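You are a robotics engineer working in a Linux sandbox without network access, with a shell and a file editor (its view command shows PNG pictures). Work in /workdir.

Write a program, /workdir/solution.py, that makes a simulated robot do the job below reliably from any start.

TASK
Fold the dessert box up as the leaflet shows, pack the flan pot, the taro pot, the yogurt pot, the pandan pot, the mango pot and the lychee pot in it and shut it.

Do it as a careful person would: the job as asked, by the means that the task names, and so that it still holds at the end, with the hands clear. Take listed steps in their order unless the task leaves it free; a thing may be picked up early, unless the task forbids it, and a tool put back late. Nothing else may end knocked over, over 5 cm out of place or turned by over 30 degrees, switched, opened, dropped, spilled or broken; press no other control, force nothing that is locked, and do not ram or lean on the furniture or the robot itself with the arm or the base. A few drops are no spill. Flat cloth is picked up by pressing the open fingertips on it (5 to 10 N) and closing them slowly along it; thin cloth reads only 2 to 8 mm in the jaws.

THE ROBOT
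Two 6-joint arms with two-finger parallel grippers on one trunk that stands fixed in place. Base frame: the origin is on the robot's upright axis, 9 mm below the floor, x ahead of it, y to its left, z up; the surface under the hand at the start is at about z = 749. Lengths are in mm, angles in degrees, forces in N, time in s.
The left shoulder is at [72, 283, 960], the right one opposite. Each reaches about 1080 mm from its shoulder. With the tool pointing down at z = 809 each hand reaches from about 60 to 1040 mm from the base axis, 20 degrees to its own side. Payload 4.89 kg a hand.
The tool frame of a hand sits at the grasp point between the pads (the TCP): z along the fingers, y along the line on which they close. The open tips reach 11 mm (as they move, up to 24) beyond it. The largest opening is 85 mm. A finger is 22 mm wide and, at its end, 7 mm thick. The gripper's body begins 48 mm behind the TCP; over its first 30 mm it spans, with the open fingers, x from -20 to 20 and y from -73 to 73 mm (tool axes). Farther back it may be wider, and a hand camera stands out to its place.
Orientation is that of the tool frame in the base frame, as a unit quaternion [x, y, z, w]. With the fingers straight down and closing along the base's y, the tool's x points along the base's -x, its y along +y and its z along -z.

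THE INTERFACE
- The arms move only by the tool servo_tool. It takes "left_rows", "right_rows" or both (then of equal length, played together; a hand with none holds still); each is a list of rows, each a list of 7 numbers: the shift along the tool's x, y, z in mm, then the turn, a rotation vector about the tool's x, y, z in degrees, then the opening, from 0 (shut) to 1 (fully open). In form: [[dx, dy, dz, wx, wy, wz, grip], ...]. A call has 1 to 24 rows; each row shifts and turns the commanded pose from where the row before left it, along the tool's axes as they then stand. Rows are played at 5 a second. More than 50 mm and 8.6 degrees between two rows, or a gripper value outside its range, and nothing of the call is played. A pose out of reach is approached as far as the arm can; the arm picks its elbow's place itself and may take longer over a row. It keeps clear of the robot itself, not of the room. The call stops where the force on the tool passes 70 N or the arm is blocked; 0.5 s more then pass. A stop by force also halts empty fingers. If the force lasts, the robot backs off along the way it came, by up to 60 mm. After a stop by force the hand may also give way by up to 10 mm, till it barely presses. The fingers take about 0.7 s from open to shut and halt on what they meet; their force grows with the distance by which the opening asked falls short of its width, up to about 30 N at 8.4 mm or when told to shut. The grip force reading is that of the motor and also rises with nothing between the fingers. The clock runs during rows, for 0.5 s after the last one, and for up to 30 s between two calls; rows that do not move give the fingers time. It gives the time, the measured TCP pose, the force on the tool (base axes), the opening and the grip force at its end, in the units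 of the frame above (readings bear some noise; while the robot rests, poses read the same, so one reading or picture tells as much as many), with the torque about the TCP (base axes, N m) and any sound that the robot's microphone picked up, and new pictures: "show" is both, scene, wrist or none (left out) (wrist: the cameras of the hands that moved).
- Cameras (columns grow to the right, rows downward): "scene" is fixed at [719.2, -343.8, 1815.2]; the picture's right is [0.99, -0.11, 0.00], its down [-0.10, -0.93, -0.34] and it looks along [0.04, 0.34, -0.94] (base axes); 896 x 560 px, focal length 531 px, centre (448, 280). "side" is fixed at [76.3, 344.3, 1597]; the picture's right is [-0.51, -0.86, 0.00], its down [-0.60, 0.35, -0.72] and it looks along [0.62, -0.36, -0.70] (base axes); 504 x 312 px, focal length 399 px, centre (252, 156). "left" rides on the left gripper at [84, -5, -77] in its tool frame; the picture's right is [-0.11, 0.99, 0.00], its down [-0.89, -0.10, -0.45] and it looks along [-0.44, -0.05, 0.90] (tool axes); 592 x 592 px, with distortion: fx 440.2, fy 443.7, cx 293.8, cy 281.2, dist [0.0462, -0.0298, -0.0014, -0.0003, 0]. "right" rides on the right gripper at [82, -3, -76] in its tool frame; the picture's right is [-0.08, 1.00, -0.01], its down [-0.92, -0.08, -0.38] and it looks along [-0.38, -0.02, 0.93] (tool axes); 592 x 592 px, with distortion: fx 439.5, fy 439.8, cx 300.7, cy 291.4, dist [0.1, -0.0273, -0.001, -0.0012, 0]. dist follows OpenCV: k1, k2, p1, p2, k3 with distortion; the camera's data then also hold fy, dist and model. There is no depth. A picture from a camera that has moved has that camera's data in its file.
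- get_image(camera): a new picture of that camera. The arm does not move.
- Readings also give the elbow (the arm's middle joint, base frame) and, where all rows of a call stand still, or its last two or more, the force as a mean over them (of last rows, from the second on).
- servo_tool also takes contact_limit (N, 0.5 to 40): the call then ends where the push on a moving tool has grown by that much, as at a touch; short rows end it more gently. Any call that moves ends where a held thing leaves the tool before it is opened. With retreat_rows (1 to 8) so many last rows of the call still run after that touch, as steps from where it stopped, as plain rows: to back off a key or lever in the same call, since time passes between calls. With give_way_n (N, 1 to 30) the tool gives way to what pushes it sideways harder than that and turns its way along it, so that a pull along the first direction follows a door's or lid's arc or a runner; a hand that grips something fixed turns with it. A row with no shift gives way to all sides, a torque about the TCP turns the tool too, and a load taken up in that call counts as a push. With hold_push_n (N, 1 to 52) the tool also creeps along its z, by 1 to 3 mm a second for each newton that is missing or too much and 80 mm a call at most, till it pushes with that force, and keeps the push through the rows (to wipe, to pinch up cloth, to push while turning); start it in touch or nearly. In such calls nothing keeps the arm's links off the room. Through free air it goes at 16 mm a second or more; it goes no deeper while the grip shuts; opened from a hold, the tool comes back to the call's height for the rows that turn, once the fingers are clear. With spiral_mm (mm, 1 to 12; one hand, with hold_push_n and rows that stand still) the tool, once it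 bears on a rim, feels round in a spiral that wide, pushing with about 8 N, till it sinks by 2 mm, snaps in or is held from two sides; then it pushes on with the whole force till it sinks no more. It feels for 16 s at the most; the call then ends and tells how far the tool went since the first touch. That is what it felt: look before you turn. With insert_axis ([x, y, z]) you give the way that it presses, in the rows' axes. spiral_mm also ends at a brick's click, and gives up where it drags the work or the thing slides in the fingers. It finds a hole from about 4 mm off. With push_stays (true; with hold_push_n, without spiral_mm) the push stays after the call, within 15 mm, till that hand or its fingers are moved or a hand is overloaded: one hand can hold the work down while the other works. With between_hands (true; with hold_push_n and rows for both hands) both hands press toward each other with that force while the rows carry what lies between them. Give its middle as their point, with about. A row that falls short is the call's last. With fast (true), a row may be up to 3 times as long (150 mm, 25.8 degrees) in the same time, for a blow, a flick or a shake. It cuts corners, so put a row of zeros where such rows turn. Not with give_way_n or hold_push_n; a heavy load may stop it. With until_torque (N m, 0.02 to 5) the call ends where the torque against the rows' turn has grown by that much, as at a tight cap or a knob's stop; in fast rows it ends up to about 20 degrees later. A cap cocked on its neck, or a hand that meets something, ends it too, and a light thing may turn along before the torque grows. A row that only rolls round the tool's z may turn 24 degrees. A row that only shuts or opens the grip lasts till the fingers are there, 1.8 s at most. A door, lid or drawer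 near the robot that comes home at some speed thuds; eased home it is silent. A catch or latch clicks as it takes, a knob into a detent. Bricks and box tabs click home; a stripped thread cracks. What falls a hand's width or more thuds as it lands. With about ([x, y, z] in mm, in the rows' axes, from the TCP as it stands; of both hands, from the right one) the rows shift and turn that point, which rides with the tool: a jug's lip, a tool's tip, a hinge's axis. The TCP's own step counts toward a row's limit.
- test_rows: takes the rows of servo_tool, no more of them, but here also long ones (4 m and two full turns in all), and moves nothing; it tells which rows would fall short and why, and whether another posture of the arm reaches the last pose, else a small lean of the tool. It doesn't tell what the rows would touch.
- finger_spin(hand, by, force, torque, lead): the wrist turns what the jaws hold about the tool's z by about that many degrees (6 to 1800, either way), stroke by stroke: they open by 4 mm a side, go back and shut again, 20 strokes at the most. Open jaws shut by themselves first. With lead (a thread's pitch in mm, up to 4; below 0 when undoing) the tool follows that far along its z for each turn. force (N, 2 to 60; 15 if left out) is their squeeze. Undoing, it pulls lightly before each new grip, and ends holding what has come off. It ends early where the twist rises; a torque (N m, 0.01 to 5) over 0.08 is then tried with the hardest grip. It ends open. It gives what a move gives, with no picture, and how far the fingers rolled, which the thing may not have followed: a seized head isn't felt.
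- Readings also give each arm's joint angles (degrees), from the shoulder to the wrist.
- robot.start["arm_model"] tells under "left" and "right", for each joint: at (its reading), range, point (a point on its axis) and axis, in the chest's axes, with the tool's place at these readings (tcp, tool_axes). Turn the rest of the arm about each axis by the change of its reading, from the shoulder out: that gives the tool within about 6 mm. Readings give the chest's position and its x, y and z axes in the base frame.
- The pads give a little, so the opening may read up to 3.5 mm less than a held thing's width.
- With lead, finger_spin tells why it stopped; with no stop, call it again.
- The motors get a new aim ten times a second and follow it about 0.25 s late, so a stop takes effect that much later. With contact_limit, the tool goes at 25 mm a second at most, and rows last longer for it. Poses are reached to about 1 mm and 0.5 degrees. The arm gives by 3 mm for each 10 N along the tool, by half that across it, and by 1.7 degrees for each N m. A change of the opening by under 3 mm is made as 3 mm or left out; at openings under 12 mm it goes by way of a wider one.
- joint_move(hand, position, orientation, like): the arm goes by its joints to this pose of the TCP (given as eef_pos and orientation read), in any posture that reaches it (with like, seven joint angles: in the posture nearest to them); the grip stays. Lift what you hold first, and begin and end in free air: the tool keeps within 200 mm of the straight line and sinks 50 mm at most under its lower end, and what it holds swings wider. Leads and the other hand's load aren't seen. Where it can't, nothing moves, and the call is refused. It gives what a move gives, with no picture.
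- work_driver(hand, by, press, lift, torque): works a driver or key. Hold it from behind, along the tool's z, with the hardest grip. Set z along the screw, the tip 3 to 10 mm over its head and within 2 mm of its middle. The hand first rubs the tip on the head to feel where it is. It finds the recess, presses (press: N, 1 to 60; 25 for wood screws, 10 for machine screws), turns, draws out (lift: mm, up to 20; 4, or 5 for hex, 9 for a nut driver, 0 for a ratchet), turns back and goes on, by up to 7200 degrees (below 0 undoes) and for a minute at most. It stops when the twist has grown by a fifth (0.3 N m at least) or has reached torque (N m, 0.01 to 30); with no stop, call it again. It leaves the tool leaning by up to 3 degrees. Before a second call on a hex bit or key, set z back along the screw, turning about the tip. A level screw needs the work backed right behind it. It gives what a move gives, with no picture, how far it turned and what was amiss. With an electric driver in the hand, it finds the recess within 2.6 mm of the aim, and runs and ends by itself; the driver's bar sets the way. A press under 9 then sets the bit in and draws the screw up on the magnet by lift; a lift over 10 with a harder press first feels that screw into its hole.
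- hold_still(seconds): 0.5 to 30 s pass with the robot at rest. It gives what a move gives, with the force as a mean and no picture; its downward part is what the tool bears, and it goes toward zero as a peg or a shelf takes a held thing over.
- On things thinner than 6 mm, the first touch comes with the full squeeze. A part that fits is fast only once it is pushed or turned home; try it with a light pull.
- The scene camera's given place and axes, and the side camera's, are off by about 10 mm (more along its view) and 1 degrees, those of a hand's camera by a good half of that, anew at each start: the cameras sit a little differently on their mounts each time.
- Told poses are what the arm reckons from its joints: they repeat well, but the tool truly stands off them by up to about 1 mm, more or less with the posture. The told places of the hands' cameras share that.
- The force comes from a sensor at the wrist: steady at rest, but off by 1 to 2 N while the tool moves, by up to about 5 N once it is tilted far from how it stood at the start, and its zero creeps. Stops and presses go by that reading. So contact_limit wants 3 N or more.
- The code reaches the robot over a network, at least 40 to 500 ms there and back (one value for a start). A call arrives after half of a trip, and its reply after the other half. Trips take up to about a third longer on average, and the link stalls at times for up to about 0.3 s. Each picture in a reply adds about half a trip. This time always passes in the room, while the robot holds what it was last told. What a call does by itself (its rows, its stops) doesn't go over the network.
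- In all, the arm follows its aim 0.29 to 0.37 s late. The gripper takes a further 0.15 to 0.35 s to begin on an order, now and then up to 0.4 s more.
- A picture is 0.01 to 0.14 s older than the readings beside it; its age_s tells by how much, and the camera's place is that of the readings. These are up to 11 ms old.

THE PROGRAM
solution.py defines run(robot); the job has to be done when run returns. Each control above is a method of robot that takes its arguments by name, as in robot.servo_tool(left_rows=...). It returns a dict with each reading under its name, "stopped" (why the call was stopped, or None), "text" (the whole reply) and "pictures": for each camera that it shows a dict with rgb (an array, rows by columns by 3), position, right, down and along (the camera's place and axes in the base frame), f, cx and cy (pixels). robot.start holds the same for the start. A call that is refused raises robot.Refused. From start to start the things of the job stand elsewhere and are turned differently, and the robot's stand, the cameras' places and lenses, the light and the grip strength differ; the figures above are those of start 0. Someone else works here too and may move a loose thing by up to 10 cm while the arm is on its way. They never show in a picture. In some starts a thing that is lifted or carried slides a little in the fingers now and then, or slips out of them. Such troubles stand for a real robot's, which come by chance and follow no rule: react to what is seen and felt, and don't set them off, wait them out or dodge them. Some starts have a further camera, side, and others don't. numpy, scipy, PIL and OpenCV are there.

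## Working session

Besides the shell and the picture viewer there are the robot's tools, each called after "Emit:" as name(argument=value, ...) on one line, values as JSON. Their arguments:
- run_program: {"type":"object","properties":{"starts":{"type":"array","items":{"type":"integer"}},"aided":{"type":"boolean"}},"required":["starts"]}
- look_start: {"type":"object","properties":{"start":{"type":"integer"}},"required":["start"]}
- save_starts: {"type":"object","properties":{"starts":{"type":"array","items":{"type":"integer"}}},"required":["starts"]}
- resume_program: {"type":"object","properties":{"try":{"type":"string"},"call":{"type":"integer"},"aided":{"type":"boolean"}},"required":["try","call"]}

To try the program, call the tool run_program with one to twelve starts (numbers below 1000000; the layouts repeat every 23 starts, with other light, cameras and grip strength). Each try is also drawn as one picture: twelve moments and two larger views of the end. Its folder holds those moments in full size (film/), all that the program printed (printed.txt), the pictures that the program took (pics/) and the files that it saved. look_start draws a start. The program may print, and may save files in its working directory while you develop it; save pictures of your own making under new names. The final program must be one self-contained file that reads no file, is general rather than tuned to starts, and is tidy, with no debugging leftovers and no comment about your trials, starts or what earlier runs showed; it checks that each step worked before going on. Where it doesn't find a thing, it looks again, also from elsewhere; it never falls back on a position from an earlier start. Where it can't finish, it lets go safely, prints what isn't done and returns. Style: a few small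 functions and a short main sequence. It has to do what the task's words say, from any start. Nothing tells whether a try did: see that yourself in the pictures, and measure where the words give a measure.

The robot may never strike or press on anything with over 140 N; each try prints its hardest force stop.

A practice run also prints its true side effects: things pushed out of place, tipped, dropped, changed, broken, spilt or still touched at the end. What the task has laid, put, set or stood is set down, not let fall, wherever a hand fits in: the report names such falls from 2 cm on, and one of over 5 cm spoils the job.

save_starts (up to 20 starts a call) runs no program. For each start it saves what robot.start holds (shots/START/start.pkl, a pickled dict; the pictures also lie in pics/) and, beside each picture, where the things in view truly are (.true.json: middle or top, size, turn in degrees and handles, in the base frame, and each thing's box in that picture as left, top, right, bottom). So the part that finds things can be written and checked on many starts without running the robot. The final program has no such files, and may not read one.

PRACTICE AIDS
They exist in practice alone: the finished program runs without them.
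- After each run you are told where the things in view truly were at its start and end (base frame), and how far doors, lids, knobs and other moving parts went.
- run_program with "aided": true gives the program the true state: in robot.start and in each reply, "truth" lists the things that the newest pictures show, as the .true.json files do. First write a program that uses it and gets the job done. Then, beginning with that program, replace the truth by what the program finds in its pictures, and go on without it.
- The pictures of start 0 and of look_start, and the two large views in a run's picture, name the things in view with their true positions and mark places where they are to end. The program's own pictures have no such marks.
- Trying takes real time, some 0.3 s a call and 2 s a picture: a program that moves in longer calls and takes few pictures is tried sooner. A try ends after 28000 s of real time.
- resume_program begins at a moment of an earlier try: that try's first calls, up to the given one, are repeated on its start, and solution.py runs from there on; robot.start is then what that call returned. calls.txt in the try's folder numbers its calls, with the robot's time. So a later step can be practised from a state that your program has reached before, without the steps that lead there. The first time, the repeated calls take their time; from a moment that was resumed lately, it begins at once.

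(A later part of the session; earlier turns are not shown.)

```bash
cd /workdir && cat src/a_geo.py src/b_arms.py
```

```text
"""Folds the dessert box over the table's edge, packs the six pots in it and shuts it."""
import re
import warnings
from contextlib import contextmanager, suppress
from functools import partial

import cv2
import numpy as np
from scipy import ndimage
from scipy.optimize import least_squares
from scipy.signal import fftconvolve
from scipy.spatial.transform import Rotation

HANDS = ("left", "right")
OTHER = {"left": "right", "right": "left"}
SIGN = {"left": 1, "right": -1}
U, V, UP = np.eye(3)
FULL_GAP = 85.0
CRUISE = 910.0
CARD = 3.0
POTS, POT_RADIUS, POT_HEIGHT = 6, 25.0, 24.0
FLAT, ENDS, TRAY = ("front", "sides", "lid"), ("front", "lid"), ("front top", "side tops")
OPEN = TRAY + ("lid",)
MIRROR = np.array([-1, 1, 1])
MIDDLE = 55 * V


class Trouble(Exception):
    """A step that could not be done."""


def need(condition, complaint):
    if not condition:
        raise Trouble(complaint)


# ---------------------------------------------------------------- geometry

def unit(v):
    return v / np.maximum(np.linalg.norm(v, axis=-1, keepdims=True), 1e-9)


def heading(deg):
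    a = np.radians(deg)
    return np.stack([np.cos(a), np.sin(a), 0 * a], -1)


def bearing(v):
    return np.degrees(np.arctan2(v[1], v[0]))


def wrapped(deg):
    return (deg + 180) % 360 - 180


def apart(a, b):
    """Distance as seen from above."""
    return np.linalg.norm(a[..., :2] - b[..., :2], axis=-1)


def turn(rotvec_deg):
    return Rotation.from_rotvec(rotvec_deg, degrees=True).as_matrix()


def swung(hinge, out, angle, reach, behind=0.0):
    """The point `reach` from a hinge and `behind` a panel that has been folded up by `angle`."""
    c, s = heading(angle)[:2]
    return hinge + (reach * c + behind * s) * out + (reach * s - behind * c) * UP


class Frame:
    """Axes that lie on the table top."""

    def __init__(self, origin, yaw):
        self.origin, self.yaw = np.array(origin, float), yaw
        self.axes = turn(yaw * UP)

    def at(self, point):
        return self.origin + point @ self.axes.T

    def local(self, point):
        return (point - self.origin) @ self.axes

    def pose(self, point, lean, camera, gap=0.0, finger=0 * U):
        """A hand's pose in these axes, with its camera on the side `camera`."""
        return hand_pose(self.at(point), self.axes @ lean, bearing(-self.axes @ camera), gap, self.axes @ finger)


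class Box(Frame):
    """Centred on the box's floor, U across it and V toward the lid. w and d are half its width and depth."""

    def __init__(self, origin, yaw, w, d, h):
        super().__init__(origin, yaw)
        self.w, self.d, self.h = w, d, h
        self.lid, self.flap = 2 * d - 10.3, h - 9.7

    def placed(self, point, at, yaw):
        """The same box turned to `yaw`, with its `point` lying on `at`."""
        return Box(at - turn(yaw * UP) @ point, yaw, self.w, self.d, self.h)

    def facing(self, axis, direction):
        """That way along an axis of the box which points toward `direction`."""
        return axis if self.axes @ axis @ direction > 0 else -axis

    def side(self, hand):
        return self.facing(U, SIGN[hand] * V)

    def outline(self, part):
        """One half of the rim of a part of the flat blank, or of the finished tray."""
        w, d, h = self.w, self.d, self.h
        front, ear, side, lid = -d - 2 * h - 4.2, 1.6 - d - 0.6 * w, w + h - 0.5, d + h + self.lid
        corners = {
            "front": [(0, front), (0.38 * w, front), (0.4 * w, front - 3), (0.71 * w, front - 3), (0.73 * w, front),
                      (w - 5.5, front), (w - 3, ear - 3)],
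            "sides": [(w + 3, ear), (side - 11, ear), (side - 2, ear + 21), (side - 2, 3.5 - d), (side, 3.5 - d),
                      (side, d - 3.5), (side - 2, d - 3.5), (side - 2, d + 33)],
            "lid": [(w + 14, d + h + 11), (side - 12.5, d + h + 0.4 * self.lid), (side - 12.5, lid - 27),
                    (w - 4, lid - 7), (w - 9, lid), (w - 21, lid + self.flap), (0, lid + self.flap)],
            "front top": [(0, -d - 1.5), (w, -d - 1.5)],
            "side tops": [(w + 1.5, 5 - d), (w + 1.5, d - 20)]}[part]
        return np.array([(u, v, h + 1.5 if part in TRAY else CARD) for u, v in corners])

    def shape(self, parts=FLAT):
        half = np.vstack([self.outline(part) for part in parts])
        return self.at(np.vstack([half, half[::-1] * MIRROR]))

    def way_to(self, goal):
        spin = wrapped(goal.yaw - self.yaw)
        return [self.placed(MIDDLE, (1 - k) * self.at(MIDDLE) + k * goal.at(MIDDLE), self.yaw + k * spin)
                for k in np.linspace(0, 1, max(8, 2 + int(abs(spin) / 6)))]


TYPICAL = Box([0, 0, 0], 0, 98, 76, 55)


# ---------------------------------------------------------------- moving

def tool_axes(lean, roll):
    """Fingers down, rolled about the vertical, the wrist then leant toward `lean` (degrees)."""
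    return turn([-lean[1], lean[0], 0]) @ turn(roll * UP) @ np.diag([-1.0, 1.0, -1.0])


def finger_length(gap):
    """How far the fingertips reach beyond the TCP at this opening."""
    return np.sqrt(57.0 ** 2 - (gap / 2 - 5.6) ** 2) - 32.4


def hand_pose(tip, lean=(0, 0), roll=0.0, gap=0.0, finger=0 * U):
    """[x, y, z, lean x, lean y, roll, gap] of the point midway between the fingertips.

    With `finger` (a direction), `tip` is the pad's edge of the finger on that side."""
    across = tool_axes(lean, roll)[:, 1]
    return np.array([*(tip - np.sign(across @ finger) * across * gap / 2), lean[0], lean[1], roll, gap])


def shifted(pose, by, gap=None):
    return np.array([*(pose[:3] + by), *pose[3:6], pose[6] if gap is None else gap])


def pointing(pose):
    return tool_axes(pose[3:5], pose[5])[:, 2]


def tcp_of(pose):
    return pose[:3] - finger_length(pose[6]) * pointing(pose), tool_axes(pose[3:5], pose[5])


def row_between(a, b):
    (from_at, from_axes), (to_at, to_axes) = tcp_of(a), tcp_of(b)
    spin = Rotation.from_matrix(from_axes.T @ to_axes).as_rotvec(degrees=True)
    return [float(x) for x in (*(to_at - from_at) @ from_axes, *spin, np.clip(b[6] / FULL_GAP, 0, 1))]


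def arm_base(hand):
    return 60 * U + 420 * SIGN[hand] * V


def wrist_of(hand, pose):
    """How far the arm has to stretch for a pose, and how far its wrist has to roll."""
    wrist = pose[:3] - 250 * pointing(pose)
    return apart(wrist, arm_base(hand)) + 0.02 * pose[3:5] @ pose[3:5], wrapped(pose[5] - bearing(wrist - arm_base(hand)))


def strain(hand, pose):
    """Over 1 where a pose is at the end of the arm's reach or of its wrist's roll."""
    stretch, roll = wrist_of(hand, pose)
    return max(stretch / 900, 370 / stretch, abs(roll) / 162)


class Arms:
    """Moves the hands through poses and keeps track of what was commanded."""

    def __init__(self, robot):
        self.robot, self.reply, self.clicks = robot, robot.start, 0
        self.aim = {hand: self.measured(hand, min(FULL_GAP, self.gap(hand))) for hand in HANDS}
        self.mounts = {hand: np.zeros(6) for hand in HANDS}

    def gap(self, hand):
        return self.reply[hand + "_finger_gap"]

    def force(self, hand):
        return np.array(self.reply[hand + "_contact_force"])

    def measured(self, hand, gap=None):
        gap = self.aim[hand][6] if gap is None else gap
        axes = Rotation.from_quat(self.reply[hand + "_orientation"]).as_matrix()
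        lean = -unit(axes[:2, 2]) * np.degrees(np.arccos(min(1.0, -axes[2, 2])))
        tip = self.reply[hand + "_eef_pos"] + finger_length(gap) * axes[:, 2]
        return hand_pose(tip, lean, bearing(turn([lean[1], -lean[0], 0]) @ -axes[:, 0]), gap)

    def steps(self, hand, poses, speed):
        path = [self.aim[hand]]
        for pose in poses:
            start, change = path[-1], pose - path[-1]
            roll = wrist_of(hand, pose)[1] - wrist_of(hand, start)[1]
            change[5] = roll + wrapped(change[5] - roll)
            count = max(np.linalg.norm(change[:3]) * 5 / speed, np.linalg.norm(change[3:6]) / 6.5, 1)
            path += [start + change * k for k in np.linspace(0, 1, int(np.ceil(count)) + 1)[1:]]
        return path

    def move_both(self, ways, speed=190, loaded=False, **options):
        """Plays each hand's poses at `speed` mm/s. True if they were played to the end.

        Card that slides off the pads stops a call as a lost load does, and that ends the other hand's press too."""
        paths = {hand: self.steps(hand, poses, speed) for hand, poses in ways.items()}
        count, idle = max(map(len, paths.values())), {hand: [self.aim[hand]] for hand in HANDS if hand not in ways}
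        paths = {hand: ndimage.zoom(path, (count / len(path), 1), order=1, mode="nearest") for hand, path in paths.items()}
        for first in range(0, count - 1, 24):
            parts = {hand: path[first:first + 25] for hand, path in paths.items()}
            rows = {hand + "_rows": list(map(row_between, part, part[1:])) for hand, part in parts.items()}
            self.reply = self.robot.servo_tool(show="none", **rows, **options)
            self.clicks += self.reply["text"].count("click")
            short, slid = "out of reach" in self.reply["text"], re.search(r"row (\d+).*left the tool", self.reply["text"])
            for hand, part in parts.items():
                self.aim[hand] = self.measured(hand, part[-1][6]) if short else part[int(slid[1]) if slid else -1]
            if self.reply["stopped"]:
                self.aim = {hand: self.measured(hand) for hand in HANDS}
                return bool(slid) and not loaded and (not idle or self.move_both(idle)) and self.move_both(
                    {hand: path[first + int(slid[1]):] for hand, path in paths.items()}, speed, **options)
        return not short

    def move(self, hand, *poses, speed=190, **options):
        return self.move_both({hand: poses}, speed, **options)

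    def shift(self, hand, by, speed=190, **options):
        return self.move(hand, shifted(self.aim[hand], by), speed=speed, **options)

    def jaws(self, hand, gap):
        self.move(hand, shifted(self.aim[hand], 0 * U, gap))
        return self.gap(hand)

    def lift(self, hand, by=30):
        self.shift(hand, by * UP, speed=60)

    def travel(self, hand, pose, height, careful=0.0):
        """Up to `height`, across and down to the pose. False if it met something on the last `careful` mm."""
        here, near = self.aim[hand], shifted(pose, careful * UP)
        rise, over = (shifted(p, max(0, height - p[2]) * UP) for p in (here, near))
        need(self.move(hand, rise, over, near), f"the {hand} hand did not get to its place")
        return not careful or self.move(hand, pose, speed=25, contact_limit=8)

    def rise(self):
        for hand in HANDS:
            if self.aim[hand][2] < CRUISE:
                self.shift(hand, (CRUISE - self.aim[hand][2]) * UP)

    def rest(self, hand):
        pose = hand_pose([560, 500 * SIGN[hand], 960], roll=-60 * SIGN[hand], gap=self.aim[hand][6])
        if apart(pose, self.aim[hand]) > 10:
            self.travel(hand, pose, CRUISE)

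    def wait(self, seconds):
        self.reply = self.robot.hold_still(seconds=seconds)

    def look(self, poses):
        self.move_both({hand: [pose] * 3 for hand, pose in poses.items()}, 220)
        return [View(self.robot.get_image(camera=hand)["pictures"][hand], hand, self.measured(hand), self.mounts[hand])
                for hand in poses]
```

```bash
cd /workdir && cat src/c_see.py src/d_plan.py
```

```text
# ---------------------------------------------------------------- seeing

CELL, CORNER = 2.0, np.array([380.0, -900.0, 0.0])
GRID = CORNER + CELL * np.stack(np.meshgrid(range(400), range(900), 0, indexing="ij"), -1)[:, :, 0]
PATCH = GRID[:140, :140] - GRID[70, 70]


class View:
    """A hand camera's picture with the fingers masked. `mount` corrects the camera's told place and turn."""

    def __init__(self, picture, hand, pose, mount):
        self.picture, self.hand, self.mount = picture, hand, mount
        self.rgb = picture["rgb"].astype(np.float32) + 4
        self.pose = pose  #D
        tcp, axes = tcp_of(pose)
        for side in (-1, 1):
            finger = [(x, side * y, z) for x in (-23, 23) for y, z in ((pose[6] / 2 - 5, 17), (pose[6] / 2 + 17, 17), (20, -60), (85, -60))]
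            hull = cv2.convexHull(self.pixels(tcp + finger @ axes.T).astype(np.int32))
            cv2.fillConvexPoly(self.rgb, hull, (np.nan,) * 3)

    def place(self):
        axes = np.column_stack([self.picture[k] for k in ("right", "down", "along")])
        return self.picture["position"] + axes @ self.mount[:3], axes @ turn(self.mount[3:])

    def pixels(self, points):
        at, axes = self.place()
        rays, lens = (points - at) @ axes, self.picture
        x, y = np.moveaxis(rays[..., :2] / np.maximum(rays[..., 2:], 1), -1, 0)
        k1, k2, p1, p2, k3 = lens["dist"]
        r2 = np.minimum(x * x + y * y, 1.2)
        bulge = 1 + r2 * (k1 + r2 * (k2 + r2 * k3)) + 2 * (p1 * y + p2 * x).clip(-0.1, 0.1)
        return np.stack([lens["cx"] + lens["f"] * (x * bulge + p2 * r2), lens["cy"] + lens["fy"] * (y * bulge + p1 * r2)], -1)

    def colours(self, points):
        """The colours seen at a 2D array of points, NaN where they are out of sight."""
        return cv2.remap(self.rgb, self.pixels(points).astype(np.float32), None, cv2.INTER_LINEAR,
                         borderMode=cv2.BORDER_CONSTANT, borderValue=(np.nan,) * 3)

    def rims(self, points, outward, reach, contrast=1.35):
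        """How far outward of each point bright gives way to dark, NaN where it doesn't within `reach`."""
        steps = np.linspace(-reach, reach, 61)
        bright = self.colours(points[:, None] + steps[:, None] * outward[:, None]).min(-1)
        drop = -ndimage.gaussian_filter1d(bright, 2.5, order=1)
        best = np.nan_to_num(drop).argmax(1)
        rows, around = np.arange(len(best)), np.pad(bright, ((0, 0), (10, 10)), "edge")
        clear = (around[rows, best] > contrast * around[rows, best + 20]) & (abs(steps[best]) < 0.9 * reach)
        return np.where(clear & np.isfinite(bright).all(1), steps[best], np.nan)


def mosaic(layers, reduce=np.nanmedian):
    with warnings.catch_warnings():
        warnings.simplefilter("ignore")
        return reduce(list(layers), 0)


def filled(polygons):
    mask = np.zeros(GRID.shape[:2], np.uint8)
    for polygon in polygons:
        cv2.fillPoly(mask, [((polygon - CORNER)[:, 1::-1] / CELL).round().astype(np.int32)], 1)
    return mask > 0


def distance_from(mask):
    return CELL * ndimage.distance_transform_edt(~mask)


def rim_points(box, parts):
    """Points along these parts' rims, and the outward direction at each."""
    points, outward = [], []
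    for part in parts:
        corners, typical = box.outline(part), TYPICAL.outline(part)
        for a, b, length in zip(corners, corners[1:], apart(typical[:-1], typical[1:])):
            for k in np.linspace(0, 1, int(length / 8) + 1)[1:-1]:
                points.append(a + k * (b - a))
                outward.append((b[1] - a[1], a[0] - b[0], 0))
    points, outward = (np.vstack([x, x * MIRROR]) for x in (points, outward))
    return box.at(points), unit(outward) @ box.axes.T


def rim_offsets(view, box, parts, reach):
    """The silhouette of these parts as the view should show it, and how far outward it is really seen."""
    points, outward = rim_points(box, parts)
    points[np.sum((view.place()[0] - points) * outward, 1) > 0, 2] = box.origin[2]
    return points, outward, view.rims(points, outward, reach)


def rim_share(views, box, parts):
    """The share of these parts' rims that is seen where it should be."""
    return np.any([abs(rim_offsets(view, box, parts, 8)[2]) < 2.5 for view in views], 0).mean()


def fit_box(views, box, parts, reaches, free):
    """Lays the box's outline on the rims seen. `free` says how far each of these may give: the box's
    x, y, z and yaw, its three sizes and the two cameras' mounts. Also gives the share of the rim found."""
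    mounts = {view.hand: view.mount for view in views}
    first = np.hstack([box.origin, box.yaw, box.w, box.d, box.h, *mounts.values()])
    give = np.pad(free, (0, 19))[:len(first)]
    change = np.zeros(np.count_nonzero(give))

    def changed(by):
        values = first.copy()
        values[give > 0] += by * give[give > 0]
        for mount, new in zip(mounts.values(), values[7:].reshape(-1, 6)):
            mount[:] = new
        return Box(values[:3], *values[3:7])

    def misses(by):
        points, outward = rim_points(changed(by), parts)
        result = [0.3 * by]
        for view, found, rays, drop in sightings:
            at, axes = view.place()
            rays = rays @ axes.T
            seen = at + rays * ((points[found, 2] - drop - at[2]) / rays[:, 2])[:, None]
            result.append(np.sum((seen - points[found]) * outward[found], 1))
        return np.hstack(result)

    for reach in reaches:
        sightings = []
        for view in views:
            points, outward, offsets = rim_offsets(view, box, parts, reach)
            found, (at, axes) = np.isfinite(offsets), view.place()
            drop = rim_points(box, parts)[0][:, 2] - points[:, 2]
            sightings.append((view, found, (points + offsets[:, None] * outward - at)[found] @ axes, drop[found]))
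        change = least_squares(misses, change, loss="cauchy", f_scale=reach ** 2 / 30, ftol=1e-4).x
        box = changed(change)
    return box, rim_share(views, box, parts)


def spot_blank(views, level):
    """The likeliest pose of the flat blank, either way round, by a bright band inside its rim and a dark one outside."""
    grid = GRID[::2, ::2] + level * UP
    seen = mosaic(np.log(view.colours(grid).min(-1)) for view in views)
    seen, best = np.nan_to_num(seen - np.nanmedian(seen)), []
    for yaw in range(0, 360, 5):
        inside = filled([TYPICAL.placed(MIDDLE, GRID[200, 200], yaw).shape()])[20:381:2, 20:381:2]
        bands = [mask & (distance_from(~mask) < 12) for mask in (inside, ~inside)]
        score = cv2.filter2D(seen, -1, bands[0] / bands[0].sum() - bands[1] / bands[1].sum(), borderType=cv2.BORDER_CONSTANT)
        best.append((score.max(), yaw, grid.reshape(-1, 3)[score.argmax()]))
    _, yaw, at = max(best)
    return [TYPICAL.placed(MIDDLE, at, yaw + flip) for flip in (0, 180)]


def best_fit(views, guesses, parts, free=(30, 30, 0, 10)):
    return max((fit_box(views, guess, parts, (30, 15, 8, 4), free) for guess in guesses), key=lambda fit: fit[1])


def ring_score(view, grid):
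    """Near 1 where edges run all round a point of the grid, at a pot's radius and height."""
    shade = np.log(view.colours(grid + POT_HEIGHT * UP).min(-1) + 20)
    slope = sum(k * ndimage.gaussian_filter(shade, 1, order, truncate=2) for k, order in ((1, (1, 0)), (1j, (0, 1))))
    edges = np.nan_to_num(slope ** 2) / (np.nan_to_num(abs(slope)) ** 2 + 0.02 ** 2)
    offset = CELL * np.add.outer(np.arange(-16, 17), 1j * np.arange(-16, 17))
    ring = np.clip(4 - abs(abs(offset) - POT_RADIUS + 1), 0, 1)
    return fftconvolve(edges, ring / ring.sum() * np.exp(-2j * np.angle(offset)), "same").real


def peaks(score, grid):
    found = (score == ndimage.maximum_filter(score, 31)) & (score > 0.6)
    return list(grid[found][np.argsort(-score[found])])


def fit_rim(view, pot):
    """The place and the width of a pot that stands near `pot`."""
    ways, radius = heading(np.arange(0, 360, 6)), POT_RADIUS
    for reach in (7, 3):
        offsets = view.rims(pot + POT_HEIGHT * UP + radius * ways, ways, reach, 1.06)
        fit = least_squares(lambda p: np.nan_to_num(ways[:, :2] @ p[:2] + p[2] - offsets), np.zeros(3), loss="cauchy").x
        pot, radius = pot + [fit[0], fit[1], 0], radius + fit[2]
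    return pot, 2 * radius


class Table(Frame):
    """A frame on the table's near edge, with U into the table; where its top is free and where the pots stand."""

    def __init__(self, views, box):
        self.grid = GRID + box.origin[2] * UP
        rough = mosaic(ndimage.gaussian_gradient_magnitude(np.log(view.colours(self.grid).mean(-1) + 20), 1, truncate=2)
                       for view in views)
        blank = filled([box.shape()])
        patches = ndimage.label(ndimage.binary_opening((rough < 0.015) & ~blank, iterations=5))[0]
        bare = np.isin(patches, np.flatnonzero(np.bincount(patches[distance_from(blank) < 60]) > 400)) & (patches > 0)
        slope, ahead = near_edge(bare)
        super().__init__([ahead - 2 * CELL, 0, box.origin[2]], -np.degrees(np.arctan(slope)))
        self.room = distance_from(cv2.morphologyEx(np.uint8(~bare & ~blank), cv2.MORPH_OPEN, np.ones((45, 45))) > 0)
        self.top = filled([GRID[bare][cv2.convexHull(np.float32(GRID[bare][:, :2]), returnPoints=False)[:, 0]]])
        self.pots = self.find_pots(views)[:POTS]

    def find_pots(self, views):
        return peaks(np.max([ring_score(view, self.grid) for view in views], 0) * self.top, self.grid)

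    def clearance(self, points, but=None):
        """How far points are from the end of the free table top, and from all pots but one."""
        room = ndimage.map_coordinates(self.room, np.moveaxis((points - CORNER)[..., :2] / CELL, -1, 0), order=0)
        return np.min([room] + [apart(points, pot) - POT_RADIUS for i, pot in enumerate(self.pots) if i != but], 0)


def near_edge(bare):
    """The line x(y) on which the bare table top begins."""
    columns = np.flatnonzero(bare.any(0))
    x, y, _ = GRID[bare.argmax(0)[columns], columns].T
    lines = [np.polyfit(y[[i, j]], x[[i, j]], 1) for i in range(0, len(y), 15) for j in range(i + 60, len(y), 15)]
    near = max((abs(np.polyval(line, y) - x) < 3 for line in lines), key=np.sum, default=0)
    need(np.sum(near) > 120, "the table's edge was not found")
    return np.polyfit(y[near], x[near], 1)


def survey(arms, inward=0):
    arms.rise()
    views = []
    for x, y, lean in ((650, 615, 0), (840, 615, -9), (840, 435, -9), (840, 255, -9), (690, 255, 0)):
        views += arms.look({hand: hand_pose([x, (y - inward) * SIGN[hand], 1120], (lean, 0), -90 * SIGN[hand], FULL_GAP)
                            for hand in HANDS})
    return views


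def nearer_hand(point):
    return "left" if point[1] > 0 else "right"


def touch_level(arms, box):
    hand = nearer_hand(box.origin)
    arms.rest(OTHER[hand])
    arms.travel(hand, hand_pose(box.at(28 * UP), roll=-60 * SIGN[hand]), box.origin[2] + 100)
    need(not arms.shift(hand, -55 * UP, speed=20, contact_limit=5), "the table was not felt")
    level = arms.measured(hand)[2] - 2.3
    arms.lift(hand, 40)
    return level


def close_views(arms, box, hand):
    """The hand's own end of the blank from three sides, which shows how its camera really sits."""
    arms.rest(OTHER[hand])
    over = box.at(MIDDLE + 110 * box.facing(V, SIGN[hand] * V) + 220 * UP)
    ahead = bearing(over - arm_base(hand))
    over -= max(0, apart(over, arm_base(hand)) - 850) * heading(ahead)
    return [arms.look({hand: hand_pose(over, roll=ahead + roll * SIGN[hand], gap=FULL_GAP)})[0] for roll in (-100, 0, 100)]


def measure(arms):
    """Finds the blank and its sizes, the table and the pots."""
    for attempt in range(3):
        views = survey(arms, 55 * attempt)
        box, found = best_fit(views, spot_blank(views, 745), FLAT, (30, 30, 10, 10, 10, 10, 5))
        note(arms, "coarse", box, found)  #D
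        if found < 0.5:
            continue
        box.origin[2] = touch_level(arms, box)
        first = nearer_hand(box.origin)
        close = close_views(arms, box, first) + close_views(arms, box, OTHER[first])
        box, _ = fit_box(views + close, box, FLAT, (20, 12, 7, 4), (30, 30, 0, 10, 10, 10, 5) + 2 * (4, 4, 8, 0.5, 0.5, 0.5))
        keep(arms, views=views, close=close, box=box); note(arms, "fine", box, rim_share(close, box, FLAT), rim_share(views, box, FLAT), arms.mounts)  #D
        if min(rim_share(close, box, FLAT), rim_share(views, box, FLAT)) > 0.6:
            table = Table(views, box)
            note(arms, "table", None, table.origin, table.yaw, pot_errors(arms, table))  #D
            if len(table.pots) == POTS:
                return box, table
    raise Trouble("the blank and the six pots were not all found")


def box_views(arms, box, middle=0 * V, height=250):
    arms.rise()
    return arms.look({hand: hand_pose(box.at(middle + height * UP) + 130 * SIGN[hand] * V, roll=-90 * SIGN[hand], gap=FULL_GAP)
                      for hand in HANDS})


def locate(arms, box, parts):
    """Finds the box where it should be; failing that, from higher up and all around that place."""
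    around = [box.placed(0 * U, box.at(45 * (x * U + y * V)), box.yaw + spin)
              for x in range(-2, 3) for y in range(-2, 3) for spin in (-15, 15)]
    middle, height = (MIDDLE, 330) if "lid" in parts else (0 * V, 250)
    for higher, guesses in ((0, [box]), (50, around)):
        seen, found = best_fit(box_views(arms, box, middle, height + higher), guesses, parts)
        note(arms, "locate", seen, found, box.local(seen.origin))  #D
        if found > 0.55:
            return seen
    raise Trouble("the box was lost from sight")


# ---------------------------------------------------------------- planning

def overhang(box, table):
    """The side and the end of the blank that lie toward the table's edge, and the hand at that end."""
    side, end = (box.facing(axis, -table.axes @ U) for axis in (U, V))
    return side, end, nearer_hand(box.axes @ end @ table.axes)


class Stops:
    """Where the box lies in turn, `along` the table's edge, so that what is folded next juts out over it."""

    def __init__(self, box, table, along):
        def lying(point, depth, spin):
            return box.placed(point, table.at(depth * U + along * V), table.yaw + spin)

        side, end, _ = overhang(box, table)
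        jut = box.axes @ (MIDDLE - (box.w + box.h) * side - 45 * end) @ table.axes @ U
        self.side_out = lying(MIDDLE, jut - 37, box.yaw - table.yaw)
        self.front_out = lying(0 * V, 25, -90)
        self.halfway = lying(MIDDLE, 90, 0 if box.axes @ V @ table.axes @ V > 0 else 180)
        self.lid_out = lying((box.d + box.h + box.lid - 60) * V, 0, 90)
        self.packing = lying(box.d * V, 10, 90)

    def sweep(self, box):
        """A map of how far each place is from all that the box and the low fingers pass over."""
        legs = ((box, self.side_out, FLAT), (self.side_out, self.front_out, FLAT), (self.front_out, self.halfway, OPEN),
                (self.halfway, self.lid_out, OPEN))
        ears = self.front_out.at(np.array([U + V, U - V, -U - V, V - U]) * [box.w + 85, box.d + 55, 0])
        return distance_from(filled([ears] + [b.shape(parts) for start, goal, parts in legs for b in start.way_to(goal)]))

    def far_strain(self, hand):
        side = self.lid_out.side(hand)
        return strain(hand, self.lid_out.pose(70 * side - 7 * V, 0 * U, side))

    def strain(self):
        packing = [strain(hand, self.packing.pose(-30 * self.packing.side(hand) - 55 * V, 0 * U, V)) for hand in HANDS]
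        return max(*packing, min(map(self.far_strain, HANDS)))


def pot_hands(table):
    """The hand for each pot: half of them lie toward either side."""
    middle = np.median([pot[1] for pot in table.pots])
    return [nearer_hand(pot - middle * V) for pot in table.pots]


def parking(table, sweep):
    """Free places for the pots that are in the way or hard to reach, and how cramped these are."""
    grid, clear = table.grid[::4, ::4], sweep[::4, ::4]
    moves, cramped = [], 0
    for i, (pot, hand) in enumerate(zip(table.pots, pot_hands(table))):
        if clear.flat[apart(grid, pot).argmin()] > POT_RADIUS + 20 and apart(pot, arm_base(hand)) < 860:
            continue
        stretch = apart(grid, arm_base(hand))
        room = np.min([clear, table.clearance(grid, i), 890 - stretch, stretch - 380]
                      + [apart(grid, spot) - POT_RADIUS for _, _, spot in moves], 0)
        best = (30 * np.minimum(room, 62) - apart(grid, pot)).argmax()
        moves.append((i, hand, grid.reshape(-1, 3)[best]))
        cramped += max(0, 60 - room.flat[best])
    return moves, cramped


def plan(box, table):
    """The place along the edge that both hands reach, clear of the leaflet and with the fewest pots in the way."""
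    plans = []
    for along in range(-240, 241, 15):
        stops = Stops(box, table, along)
        if stops.strain() < 1.015:
            sweep = stops.sweep(box)
            moves, cramped = parking(table, sweep)
            behind = table.room[(sweep == 0) & (table.local(table.grid)[..., 0] > 280) & ~filled([box.shape()])]
            tight = max(0, 15 - behind.min(initial=15)) + np.sqrt(np.sum(behind == 0)) + 1500 * max(0, stops.strain() - 0.99)
            plans.append((10 * len(moves) + cramped + tight + apart(box.origin, stops.side_out.origin) / 30, along, stops, moves))
    need(plans, "the table is out of reach")
    log("plan", min(plans)[:2], [(i, hand, spot[:2]) for i, hand, spot in min(plans)[3]])  #D
    return min(plans)[2:]
```

```bash
cd /workdir && cat src/e_fold.py src/f_pack.py src/g_main.py
```

```text
# ---------------------------------------------------------------- holding and shifting the box

@contextmanager
def pressing(arms, box, hand):
    """Meanwhile the hand presses the card under its tips on the table."""
    arms.shift(hand, (box.origin[2] - 10.5 - arms.aim[hand][2]) * UP, speed=35)
    st(arms, box, "hold", hand)  #D
    need(arms.force(hand)[2] > 12 and arms.measured(hand)[2] < box.origin[2] + 8, "the box could not be held down")
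    yield
    arms.lift(hand)
    arms.rest(hand)


def holding(arms, box, hand, point, away, lean=10):
    arms.rest(OTHER[hand])
    free = arms.travel(hand, box.pose(point + 30 * UP, lean * away, away, 40), box.origin[2] + 90, 40)
    need(free, "something lies where the box is to be held")
    return pressing(arms, box, hand)


def rocking(arms, box, hand, out, reach):
    """Rocks the box about the foot of its back wall until the part toward `out` lies flat, and holds that."""
    side = box.side(hand)
    arc = [box.pose(swung(box.d * V + 25 * side, out, a, reach, -4), 12 * side, side) for a in np.linspace(66, 0, 12)]
    arms.rest(OTHER[hand])
    arms.travel(hand, arc[0], box.origin[2] + 220)
    arms.move(hand, *arc, speed=60)
    return pressing(arms, box, hand)


def grip_wall(arms, box, hand, pose, depth):
    arms.rest(OTHER[hand])
    need(arms.travel(hand, pose, box.origin[2] + 120, depth + 10) and arms.jaws(hand, 0) > CARD / 2, "a wall could not be gripped")


def release(arms, hand):
    arms.jaws(hand, 50)
    arms.lift(hand, 50)


def drag(arms, box, goal):
    hand, way = nearer_hand(box.origin), goal.origin - box.origin
    arms.rest(OTHER[hand])
    arms.travel(hand, hand_pose(box.at(20 * V + 20 * UP)), box.origin[2] + 85)
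    arms.shift(hand, -22 * UP, speed=30)
    arms.shift(hand, way + 7 * unit(way), speed=80)
    arms.lift(hand)


def carry(arms, box, goal, walls=(U, -U)):
    """Slides the box to the goal by one of these side walls, with the hand and grip that strain least."""
    ways = [(hand, [b.pose(box.w * wall + 20 * V + (box.h - 32) * UP, 0 * U, camera) for b in box.way_to(goal)])
            for hand in HANDS for wall in walls for camera in (V, -V)]
    hand, way = min(ways, key=lambda option: max(strain(option[0], pose) for pose in option[1]))
    grip_wall(arms, box, hand, shifted(way[0], 0 * U, 60), 32)
    arms.move(hand, *way, speed=90)
    st(arms, goal, "carried", hand)  #D
    release(arms, hand)


def bring(arms, box, goal, parts, shift, *how):
    for _ in range(3):
        shift(arms, box, goal, *how)
        box = locate(arms, goal, parts)
        if apart(box.origin, goal.origin) < 8 and abs(wrapped(box.yaw - goal.yaw)) < 5:
            return box
    raise Trouble("the box could not be slid to the table's edge")


# ---------------------------------------------------------------- folding

def lay_over(arms, box, hand, hinge, out, length, camera, angle, seconds, away=0 * U):
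    """Folds up a panel that juts over the table's edge, holds the crease, and feels that the panel came along."""
    hinge = hinge + CARD / 2 * UP

    def at(fold, reach):
        lean = np.interp(fold, [10, 70], [40, 10 if length < 70 else 25]) * out + np.interp(fold, [20, 90], [0, 1]) * away
        return box.pose(swung(hinge, out, fold, reach, CARD / 2), lean, camera, np.interp(fold, [50, 130, 160], [60, 30, 20]), out)

    def arc(first, last):
        return [at(fold, length - 12) for fold in np.linspace(first, last, 2 + int(abs(last - first) / 9))]

    def missing():
        pose = arms.measured(hand)
        pad = box.local(hand_pose(pose[:3], pose[3:5], *pose[5:], -box.axes @ out)[:3]) - hinge
        return angle - np.degrees(np.arctan2(pad[2], pad @ out))

    below, upright = -np.degrees(16 / length), min(angle, 100)
    arms.travel(hand, shifted(at(0, length + 20), 25 * UP), box.origin[2] + 100)
    arms.move(hand, at(below, length + 20), *arc(below, angle + 3), speed=max(55, length / 2))
    for _ in range(5):
        if angle == upright or missing() < 2 or np.linalg.norm(arms.force(hand)) > 35:
            break
        arms.shift(hand, -min(6, missing() + 2) * UP, speed=20)
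    st(arms, box, f"sweep {angle - missing():.0f}", hand); ang(arms, "folded", hand)  #D
    arms.wait(seconds)
    pinch = box.pose(swung(hinge, out, upright, length - 14), (90 - upright) * out + away, camera)
    arms.move(hand, *arc(angle, upright), shifted(pinch, -10 * box.axes @ out, 23), pinch, pinch, pinch, speed=80)
    st(arms, box, "pinch", hand)  #D
    need(arms.gap(hand) > CARD / 2, "a panel slipped off the finger")
    arms.move(hand, *arc(upright, angle / 2), speed=80)
    ang(arms, "released", hand)  #D


def fold_ear(arms, box, hand, end):
    """Swings an ear inward with shut jaws, then creases it between the jaws against its side wall."""
    side = box.side(hand)

    def at(inside, beyond, gap=0, z=box.h - 32, lean=3):
        return box.pose((box.w - inside) * side + (box.d - 3.5 + beyond) * end + z * UP, lean * side, -V, gap, -side)

    low = [at(*point, 0, 9, 15) for point in ((-72, 26), (-55, 44), (-30, 54), (0, 54), (18, 44))]
    need(arms.travel(hand, low[0], box.origin[2] + 85, 50), "something lies beside an ear")
    arms.move(hand, *low, at(28, 28), at(30, 19), at(30, 19, 54), speed=60)
    arms.move(hand, at(27, 0, 52), at(24, -22, 50), at(15, -24, 17), speed=50)
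    st(arms, box, f"ear {arms.reply[hand + '_finger_force']}", hand)  #D
    arms.move(hand, *[at(1.5, -24, 0)] * 3, speed=30)
    st(arms, box, "ear", hand)  #D
    need(arms.gap(hand) > 1.5 * CARD, "an ear did not fold in")
    arms.move(hand, at(24, -22, 50), at(27, 0, 52), at(27, 22, 52), speed=50)
    ang(arms, "released", hand)  #D


def roll_front(arms, box, hand):
    """Raises the front wall and rolls the inner wall over the ears."""
    side = box.side(hand)
    lay_over(arms, box, hand, 40 * side - box.d * V, -V, 2 * box.h + 5, side, 90, 1)
    foot = 40 * side - box.d * V + CARD / 2 * UP
    top = foot + (box.h - 0.7) * UP

    def at(point, lean, gap=70):
        return box.pose(point, -lean * V, side, gap, V)

    arms.travel(hand, at(swung(foot, -V, 22, 2 * box.h + 35), 45), box.origin[2] + 130)
    arms.move(hand, *[at(swung(foot, -V, a, box.h + 38, 4), 45) for a in range(30, 91, 10)], speed=70)
    arms.move(hand, *[at(swung(top, -V, a, 38, 4), 45 - (a - 90) / 4.5) for a in range(105, 181, 15)], speed=40)
    st(arms, box, "over", hand); ang(arms, "over", hand)  #D
    for a, reach in ((180, 32), (200, 32), (220, 33), (230, box.h - 18), (240, box.h - 12), (250, box.h - 10)):
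        tip, lean = swung(top + 7 * V, -V, a, reach, CARD / 2), (270 - a) / 4
        arms.move(hand, at(tip, lean, (tip[1] + box.d + 2) / np.cos(np.radians(lean))), speed=20)
        st(arms, box, f"down {a}", hand)  #D
        need(arms.force(hand)[2] < 25, "the inner wall jammed")


def lock_front(arms, box, hand):
    """Squeezes the double wall, rocking it so that the tabs slide to their slots, and presses them home."""
    def at(z, gap=0, lean=0, inside=3.5):
        return box.pose(40 * box.side(hand) + (inside - box.d) * V + z * UP, -lean * V, box.side(hand), gap)

    for rock in (8, 12, 16):
        arms.move(hand, at(18), *[at(18, 0, lean, 2) for lean in (0, rock, 0, rock, 0)], speed=15)
        st(arms, box, f"squeeze {arms.reply[hand + '_finger_force']}"); ang(arms, "squeeze", hand)  #D
        need(arms.gap(hand) < 5 * CARD, "the inner wall did not go home")
        arms.jaws(hand, 30)
        arms.move(hand, at(box.h + 14, 30), at(box.h + 14), at(box.h + 12), speed=60)
        arms.move(hand, at(box.h - 10), at(box.h + 14), speed=25)
        st(arms, box, "press", hand); ang(arms, "press", hand)  #D
        if arms.clicks:
            return
        arms.jaws(hand, 30)
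        arms.move(hand, at(14, 30), speed=60)
    raise Trouble("the inner wall's tabs did not click")


def fold_tray(arms, box, table, stops):
    side, end, hand = overhang(box, table)
    box = bring(arms, box, stops.side_out, FLAT, drag)
    with holding(arms, box, OTHER[hand], -50 * end - 25 * side, -end, 20):
        lay_over(arms, box, hand, box.w * side + 45 * end, side, box.h, end, 157, 4)
    box = bring(arms, box, stops.front_out, ENDS, carry, [side])
    hand = nearer_hand(-box.axes @ side)
    with holding(arms, box, OTHER[hand], 8 * V + 42 * side, side):
        lay_over(arms, box, hand, -box.w * side - (box.d - 17) * V, -side, box.h, -V, 157, 4)
        for end in (-V, V):
            fold_ear(arms, box, hand, end)
    with holding(arms, box, hand, 8 * V - 42 * side, -side):
        for end in (V, -V):
            fold_ear(arms, box, OTHER[hand], end)
    box = locate(arms, box, ENDS)
    with holding(arms, box, OTHER[hand], 62 * V - 14 * side, side, 17):
        roll_front(arms, box, hand)
        lock_front(arms, box, hand)
    return box


def fold_lid(arms, box, stops):
    """Creases the back wall, the wings and the flap. The flap keeps some spring, which will hold the lid shut."""
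    carry(arms, box, stops.halfway)
    box = bring(arms, stops.halfway, stops.lid_out, OPEN, carry)
    far = min(HANDS, key=stops.far_strain)
    near, side, lid_end = OTHER[far], -box.side(far), (box.d + box.h + box.lid) * V
    with holding(arms, box, far, -35 * side, -side, 22):
        lay_over(arms, box, near, 50 * side + box.d * V, V, box.h + box.lid + box.flap, side, 88, 2)
        arms.shift(near, 50 * UP + 30 * box.axes @ V)
    box = locate(arms, box, TRAY)
    for hand in (far, near):
        with rocking(arms, box, OTHER[hand], V, box.h + box.lid - 86):
            lay_over(arms, box, hand, lid_end - 35 * V + (box.w - 4) * box.side(hand), box.side(hand), box.h - 10, V, 162, 4)
            if hand == near:
                lay_over(arms, box, hand, lid_end + 40 * side, V, box.flap, side, 97, 2, 12 * side)
    with rocking(arms, box, far, -V, 75):
        pass
    return bring(arms, box, stops.packing, TRAY, carry)


# ---------------------------------------------------------------- the pots

def pot_pose(pot, roll, lean, gap=FULL_GAP):
    """The hand astride a pot's rim, leant away from its camera's side."""
    tip = pot + (9 + lean / 35) * UP - 11 * np.tan(np.radians(lean)) * heading(roll)
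    return hand_pose(tip, lean * heading(roll), roll, gap)


def freest_roll(table, i, hand, lean, wanted):
    def cost(roll):
        fingers_and_camera = table.pots[i] + 45 * heading(roll + np.array([90, 180, 270]))
        return (1000 * max(strain(hand, pot_pose(table.pots[i], roll, lean)), 0.98) + 0.02 * abs(wrapped(roll - wanted))
                - min(table.clearance(fingers_and_camera, i).min(), 30))

    return min(range(0, 360, 5), key=cost)


def follow_pot(arms, table, i, view):
    """Updates a pot's place from this view, or else from a new survey. True if it stood where it was thought to."""
    def unclaimed(places):
        return [p for p in places if all(apart(p, pot) > POT_RADIUS for j, pot in enumerate(table.pots) if j != i)]

    was = table.pots[i]
    around = was + PATCH
    seen = unclaimed(peaks(ring_score(view, around), around))
    found = seen or unclaimed(table.find_pots(survey(arms)))
    need(found, "a pot was lost from sight")
    table.pots[i] = min(found, key=lambda p: apart(p, was))
    return bool(seen) and apart(table.pots[i], was) < 10


def take_pot(arms, table, i, hand, lean, wanted):
    """Looks at the pot from close by and grips it. Gives its width."""
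    for _ in range(5):
        roll = freest_roll(table, i, hand, lean, wanted)
        astride = pot_pose(table.pots[i], roll, lean)
        back = -pointing(astride)
        arms.travel(hand, shifted(astride, 50 * back), table.origin[2] + 110)
        view, = arms.look({hand: arms.aim[hand]})
        if follow_pot(arms, table, i, view):
            table.pots[i], width = fit_rim(view, table.pots[i])
            astride = pot_pose(table.pots[i], roll, lean, width + 14)
            arms.move(hand, shifted(astride, 30 * back))
            if arms.move(hand, astride, speed=25, contact_limit=8) and arms.jaws(hand, width - 7) > width - 5.5:
                note(arms, f"took {i} {hand[0]}", None, table.pots[i][:2], pot_errors(arms, table)[i], "roll", roll, "w", width, arms.gap(hand), arms.reply[hand + "_finger_force"])  #D
                return width
            arms.jaws(hand, width + 14)
        note(arms, "pot missed", None, i, table.pots[i], arms.gap(hand))  #D
    raise Trouble("a pot could not be gripped")


def move_pot(arms, table, i, hand, lean, roll, way_for):
    """Carries a pot low along the way that `way_for` gives for its width, and sets it down at the end."""
    for _ in range(3):
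        width = take_pot(arms, table, i, hand, lean, roll)
        *way, down = [pot_pose(place, roll, lean, width - 7) for place in way_for(width)]
        if arms.move(hand, shifted(arms.aim[hand], 36 * UP), *way, shifted(down, 28 * UP), speed=130, loaded=True) and arms.gap(hand) > width - 5.5:
            arms.move(hand, shifted(down, -1.5 * UP), speed=25, contact_limit=6)
            note(arms, "put", None, arms.measured(hand)[:3] - down[:3], arms.force(hand), arms.gap(hand))  #D
            seated = arms.measured(hand)[2] < down[2] + 8
            arms.jaws(hand, width + 5)
            arms.lift(hand, 60)
            need(seated, "a pot did not get down to its place")
            table.pots[i] = np.append(way_for(width)[-1][:2], table.origin[2])
            return
        note(arms, "SLIPPED", None, arms.aim[hand], arms.gap(hand))  #D
        table.pots[i] = np.append(arms.aim[hand][:2], table.origin[2])
    raise Trouble("a pot kept slipping from the fingers")


def park(arms, table, moves):
    for i, hand, spot in sorted(moves, key=lambda move: move[1]):
        arms.rest(OTHER[hand])
        lean = 35 if apart(table.pots[i], arm_base(hand)) > 880 else 0
        roll = freest_roll(table, i, hand, lean, -60 * SIGN[hand])
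        roll += bearing(spot - arm_base(hand)) - bearing(table.pots[i] - arm_base(hand))
        move_pot(arms, table, i, hand, lean, roll, lambda width: [spot + 36 * UP, spot])


def way_in(box, side, row, corner, width):
    """A pot's way over a side wall to its place, in two rows of three that leave room for the wings and the flap."""
    back = max(box.d - 17 - width / 2, 28 + 1.5 * width - box.d)
    v = (back if row > 0 else back - width - 3) * V
    place, beside, high = v + corner * min(width + 8, box.w - 39) * side, (box.w + 65) * side - 20 * V, (box.h + 10) * UP
    return box.at(np.array([beside + 35 * side + 36 * UP, beside + high, place + high, place + CARD * UP]))


def pots_in(arms, box):
    grid = box.at(CARD * UP) + PATCH
    return peaks(np.max([ring_score(view, grid) for view in box_views(arms, box)], 0), grid)


def pack(arms, box, table):
    hands = pot_hands(table)
    waiting = {hand: [i for i in range(POTS) if hands[i] == hand] for hand in HANDS}
    for hand, row, corner in (("left", -1, 0), ("right", 1, 0), ("right", 1, 1), ("right", -1, 1), ("left", -1, 1), ("left", 1, 1)):
        side = box.side(hand)
        arms.rest(OTHER[hand])
        roll = bearing(-box.axes @ (side + row * V if corner else V))
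        move_pot(arms, table, waiting[hand].pop(), hand, 25 * corner, roll, partial(way_in, box, side, row, corner))
    log(*[f"{n[:4]}{box.local(np.array(t['centre']))}/{t['tilt']}" for n, t in arms.robot.T.items() if n.endswith("pot")])  #D
    need(len(pots_in(arms, box)) >= POTS, "not all the pots stand in the box")


# ---------------------------------------------------------------- shutting

def lifting_pose(box, camera, angle):
    """Shut jaws under the lid's end, when back wall and lid have together been folded by `angle`."""
    foot = box.d * V + CARD / 2 * UP
    hinge, reach = (foot, box.h + box.lid - 28) if angle < 90 else (foot + box.h * UP, box.lid - 0.3 * angle)
    point = swung(hinge, V, angle, reach, CARD / 2)
    return box.pose(swung(point, V, -45, np.interp(angle, [45, 135], [12, 2])), 45 * V, camera)


def forked_pose(box, camera, ajar, slack=0):
    """One finger on the lid and the other behind the back wall, so that the box can't slide away."""
    top = box.d * V + (box.h + CARD / 2) * UP
    on_lid, behind = swung(top, V, 180 - ajar, 66, CARD / 2), top + (CARD / 2 + slack) * V - 12 * UP
    across = on_lid - behind
    return box.pose((on_lid + behind) / 2, np.degrees(np.arctan2(across[2], -across[1])) * V, camera, np.linalg.norm(across))


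def guiding_pose(box, side, point):
    """Shut jaws with the rear edge of their tips on a point."""
    return box.pose(point - 11.5 * V - 2 * UP, 15 * side - 10 * V, side - 4 * V)


def shut(arms, box, front):
    back, side = OTHER[front], box.side(front)
    corner = (box.w - 30) * side - (box.d - 3.5) * V + (box.h - 12) * UP
    grip_wall(arms, box, front, box.pose(corner, 40 * side, side, 36), 21)
    arms.travel(back, shifted(lifting_pose(box, -side, 20), 45 * box.axes @ V), box.origin[2] + 200)
    arms.move(back, *[lifting_pose(box, -side, a) for a in np.linspace(20, 125, 12)], speed=90)
    st(arms, box, "110"); ang(arms, "110")  #D
    arms.jaws(front, 30)
    arms.shift(front, -33 * pointing(arms.aim[front]), speed=60)
    arms.shift(front, 100 * box.axes @ side)
    arms.move(back, *[lifting_pose(box, -side, a) for a in (133, 140)], speed=60)
    ang(arms, "140")  #D
    arms.move(back, forked_pose(box, -side, 38, 10), speed=50)
    arms.move(back, forked_pose(box, -side, 34), forked_pose(box, -side, 29), speed=30)
    st(arms, box, "fork", back); ang(arms, "fork")  #D
    hinge = swung(box.d * V + (box.h + CARD / 2) * UP, -V, 29, box.lid)
    arc = [guiding_pose(box, side, swung(hinge, V, a, box.flap - 12, CARD / 2)) for a in range(170, 255, 12)]
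    arms.travel(front, arc[0], box.origin[2] + 170)
    arms.move(front, *arc, speed=30)
    st(arms, box, "guide"); ang(arms, "guide", "scene", front)  #D
    ajar = np.degrees((box.flap - 6) / box.lid)
    arms.move_both({front: [guiding_pose(box, side, (17 - box.d) * V + (box.h + 7) * UP)], back: [forked_pose(box, -side, ajar)]}, 15)
    arms.move(back, forked_pose(box, -side, ajar - 4), speed=15)
    st(arms, box, "in"); ang(arms, "in", "scene", front)  #D
    arms.shift(front, -30 * box.axes @ V, speed=40)
    arms.move(back, *[forked_pose(box, -side, ajar) for ajar in (8, 3, 0, -4)], speed=15)
    st(arms, box, "close", back); ang(arms, "close", "scene", front)  #D
    arms.wait(3)
    arms.shift(back, box.axes @ (15 * UP + 8 * V), speed=40)
    ang(arms, "let go", "scene", front)  #D


def is_shut(arms, box, hand):
    """A lid that is down hides the pots but, seen low from behind, not the top of the front wall."""
    if pots_in(arms, box):
        return False
    arms.rest(OTHER[hand])
    views = arms.look({hand: box.pose((box.d + 90) * V + 170 * UP, 15 * V, V, FULL_GAP)})
    keep(arms, shut=views, shutbox=box); note(arms, "shut", None, rim_offsets(views[0], box, ["front top"], 20)[2])  #D
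    return rim_share(views, box, ["front top"]) > 0.5


# ---------------------------------------------------------------- the job

def withdraw(arms):
    for hand in HANDS:
        with suppress(Trouble, arms.robot.Refused):
            arms.jaws(hand, min(FULL_GAP, arms.gap(hand) + 10))
            arms.lift(hand, 60)
            arms.rest(hand)


def run(robot):
    robot = Spy(robot)  #D
    arms, to_do = Arms(robot), ["fold the box", "pack the pots", "shut the lid"]
    try:
        box, table = measure(arms)
        stops, moves = plan(box, table)
        park(arms, table, moves)
        keep(arms, table=table, box=box)  #D
        box = fold_tray(arms, box, table, stops)
        box = fold_lid(arms, box, stops)
        to_do.pop(0)
        pack(arms, box, table)
        to_do.pop(0)
        hand = min(HANDS, key=stops.far_strain)
        shut(arms, locate(arms, box, TRAY), hand)
        need(is_shut(arms, locate(arms, box, TRAY), hand), "the lid did not stay down")
    except (Trouble, robot.Refused) as trouble:
        print(f"Not done: {', '.join(to_do)} ({trouble}).")
    withdraw(arms)
```

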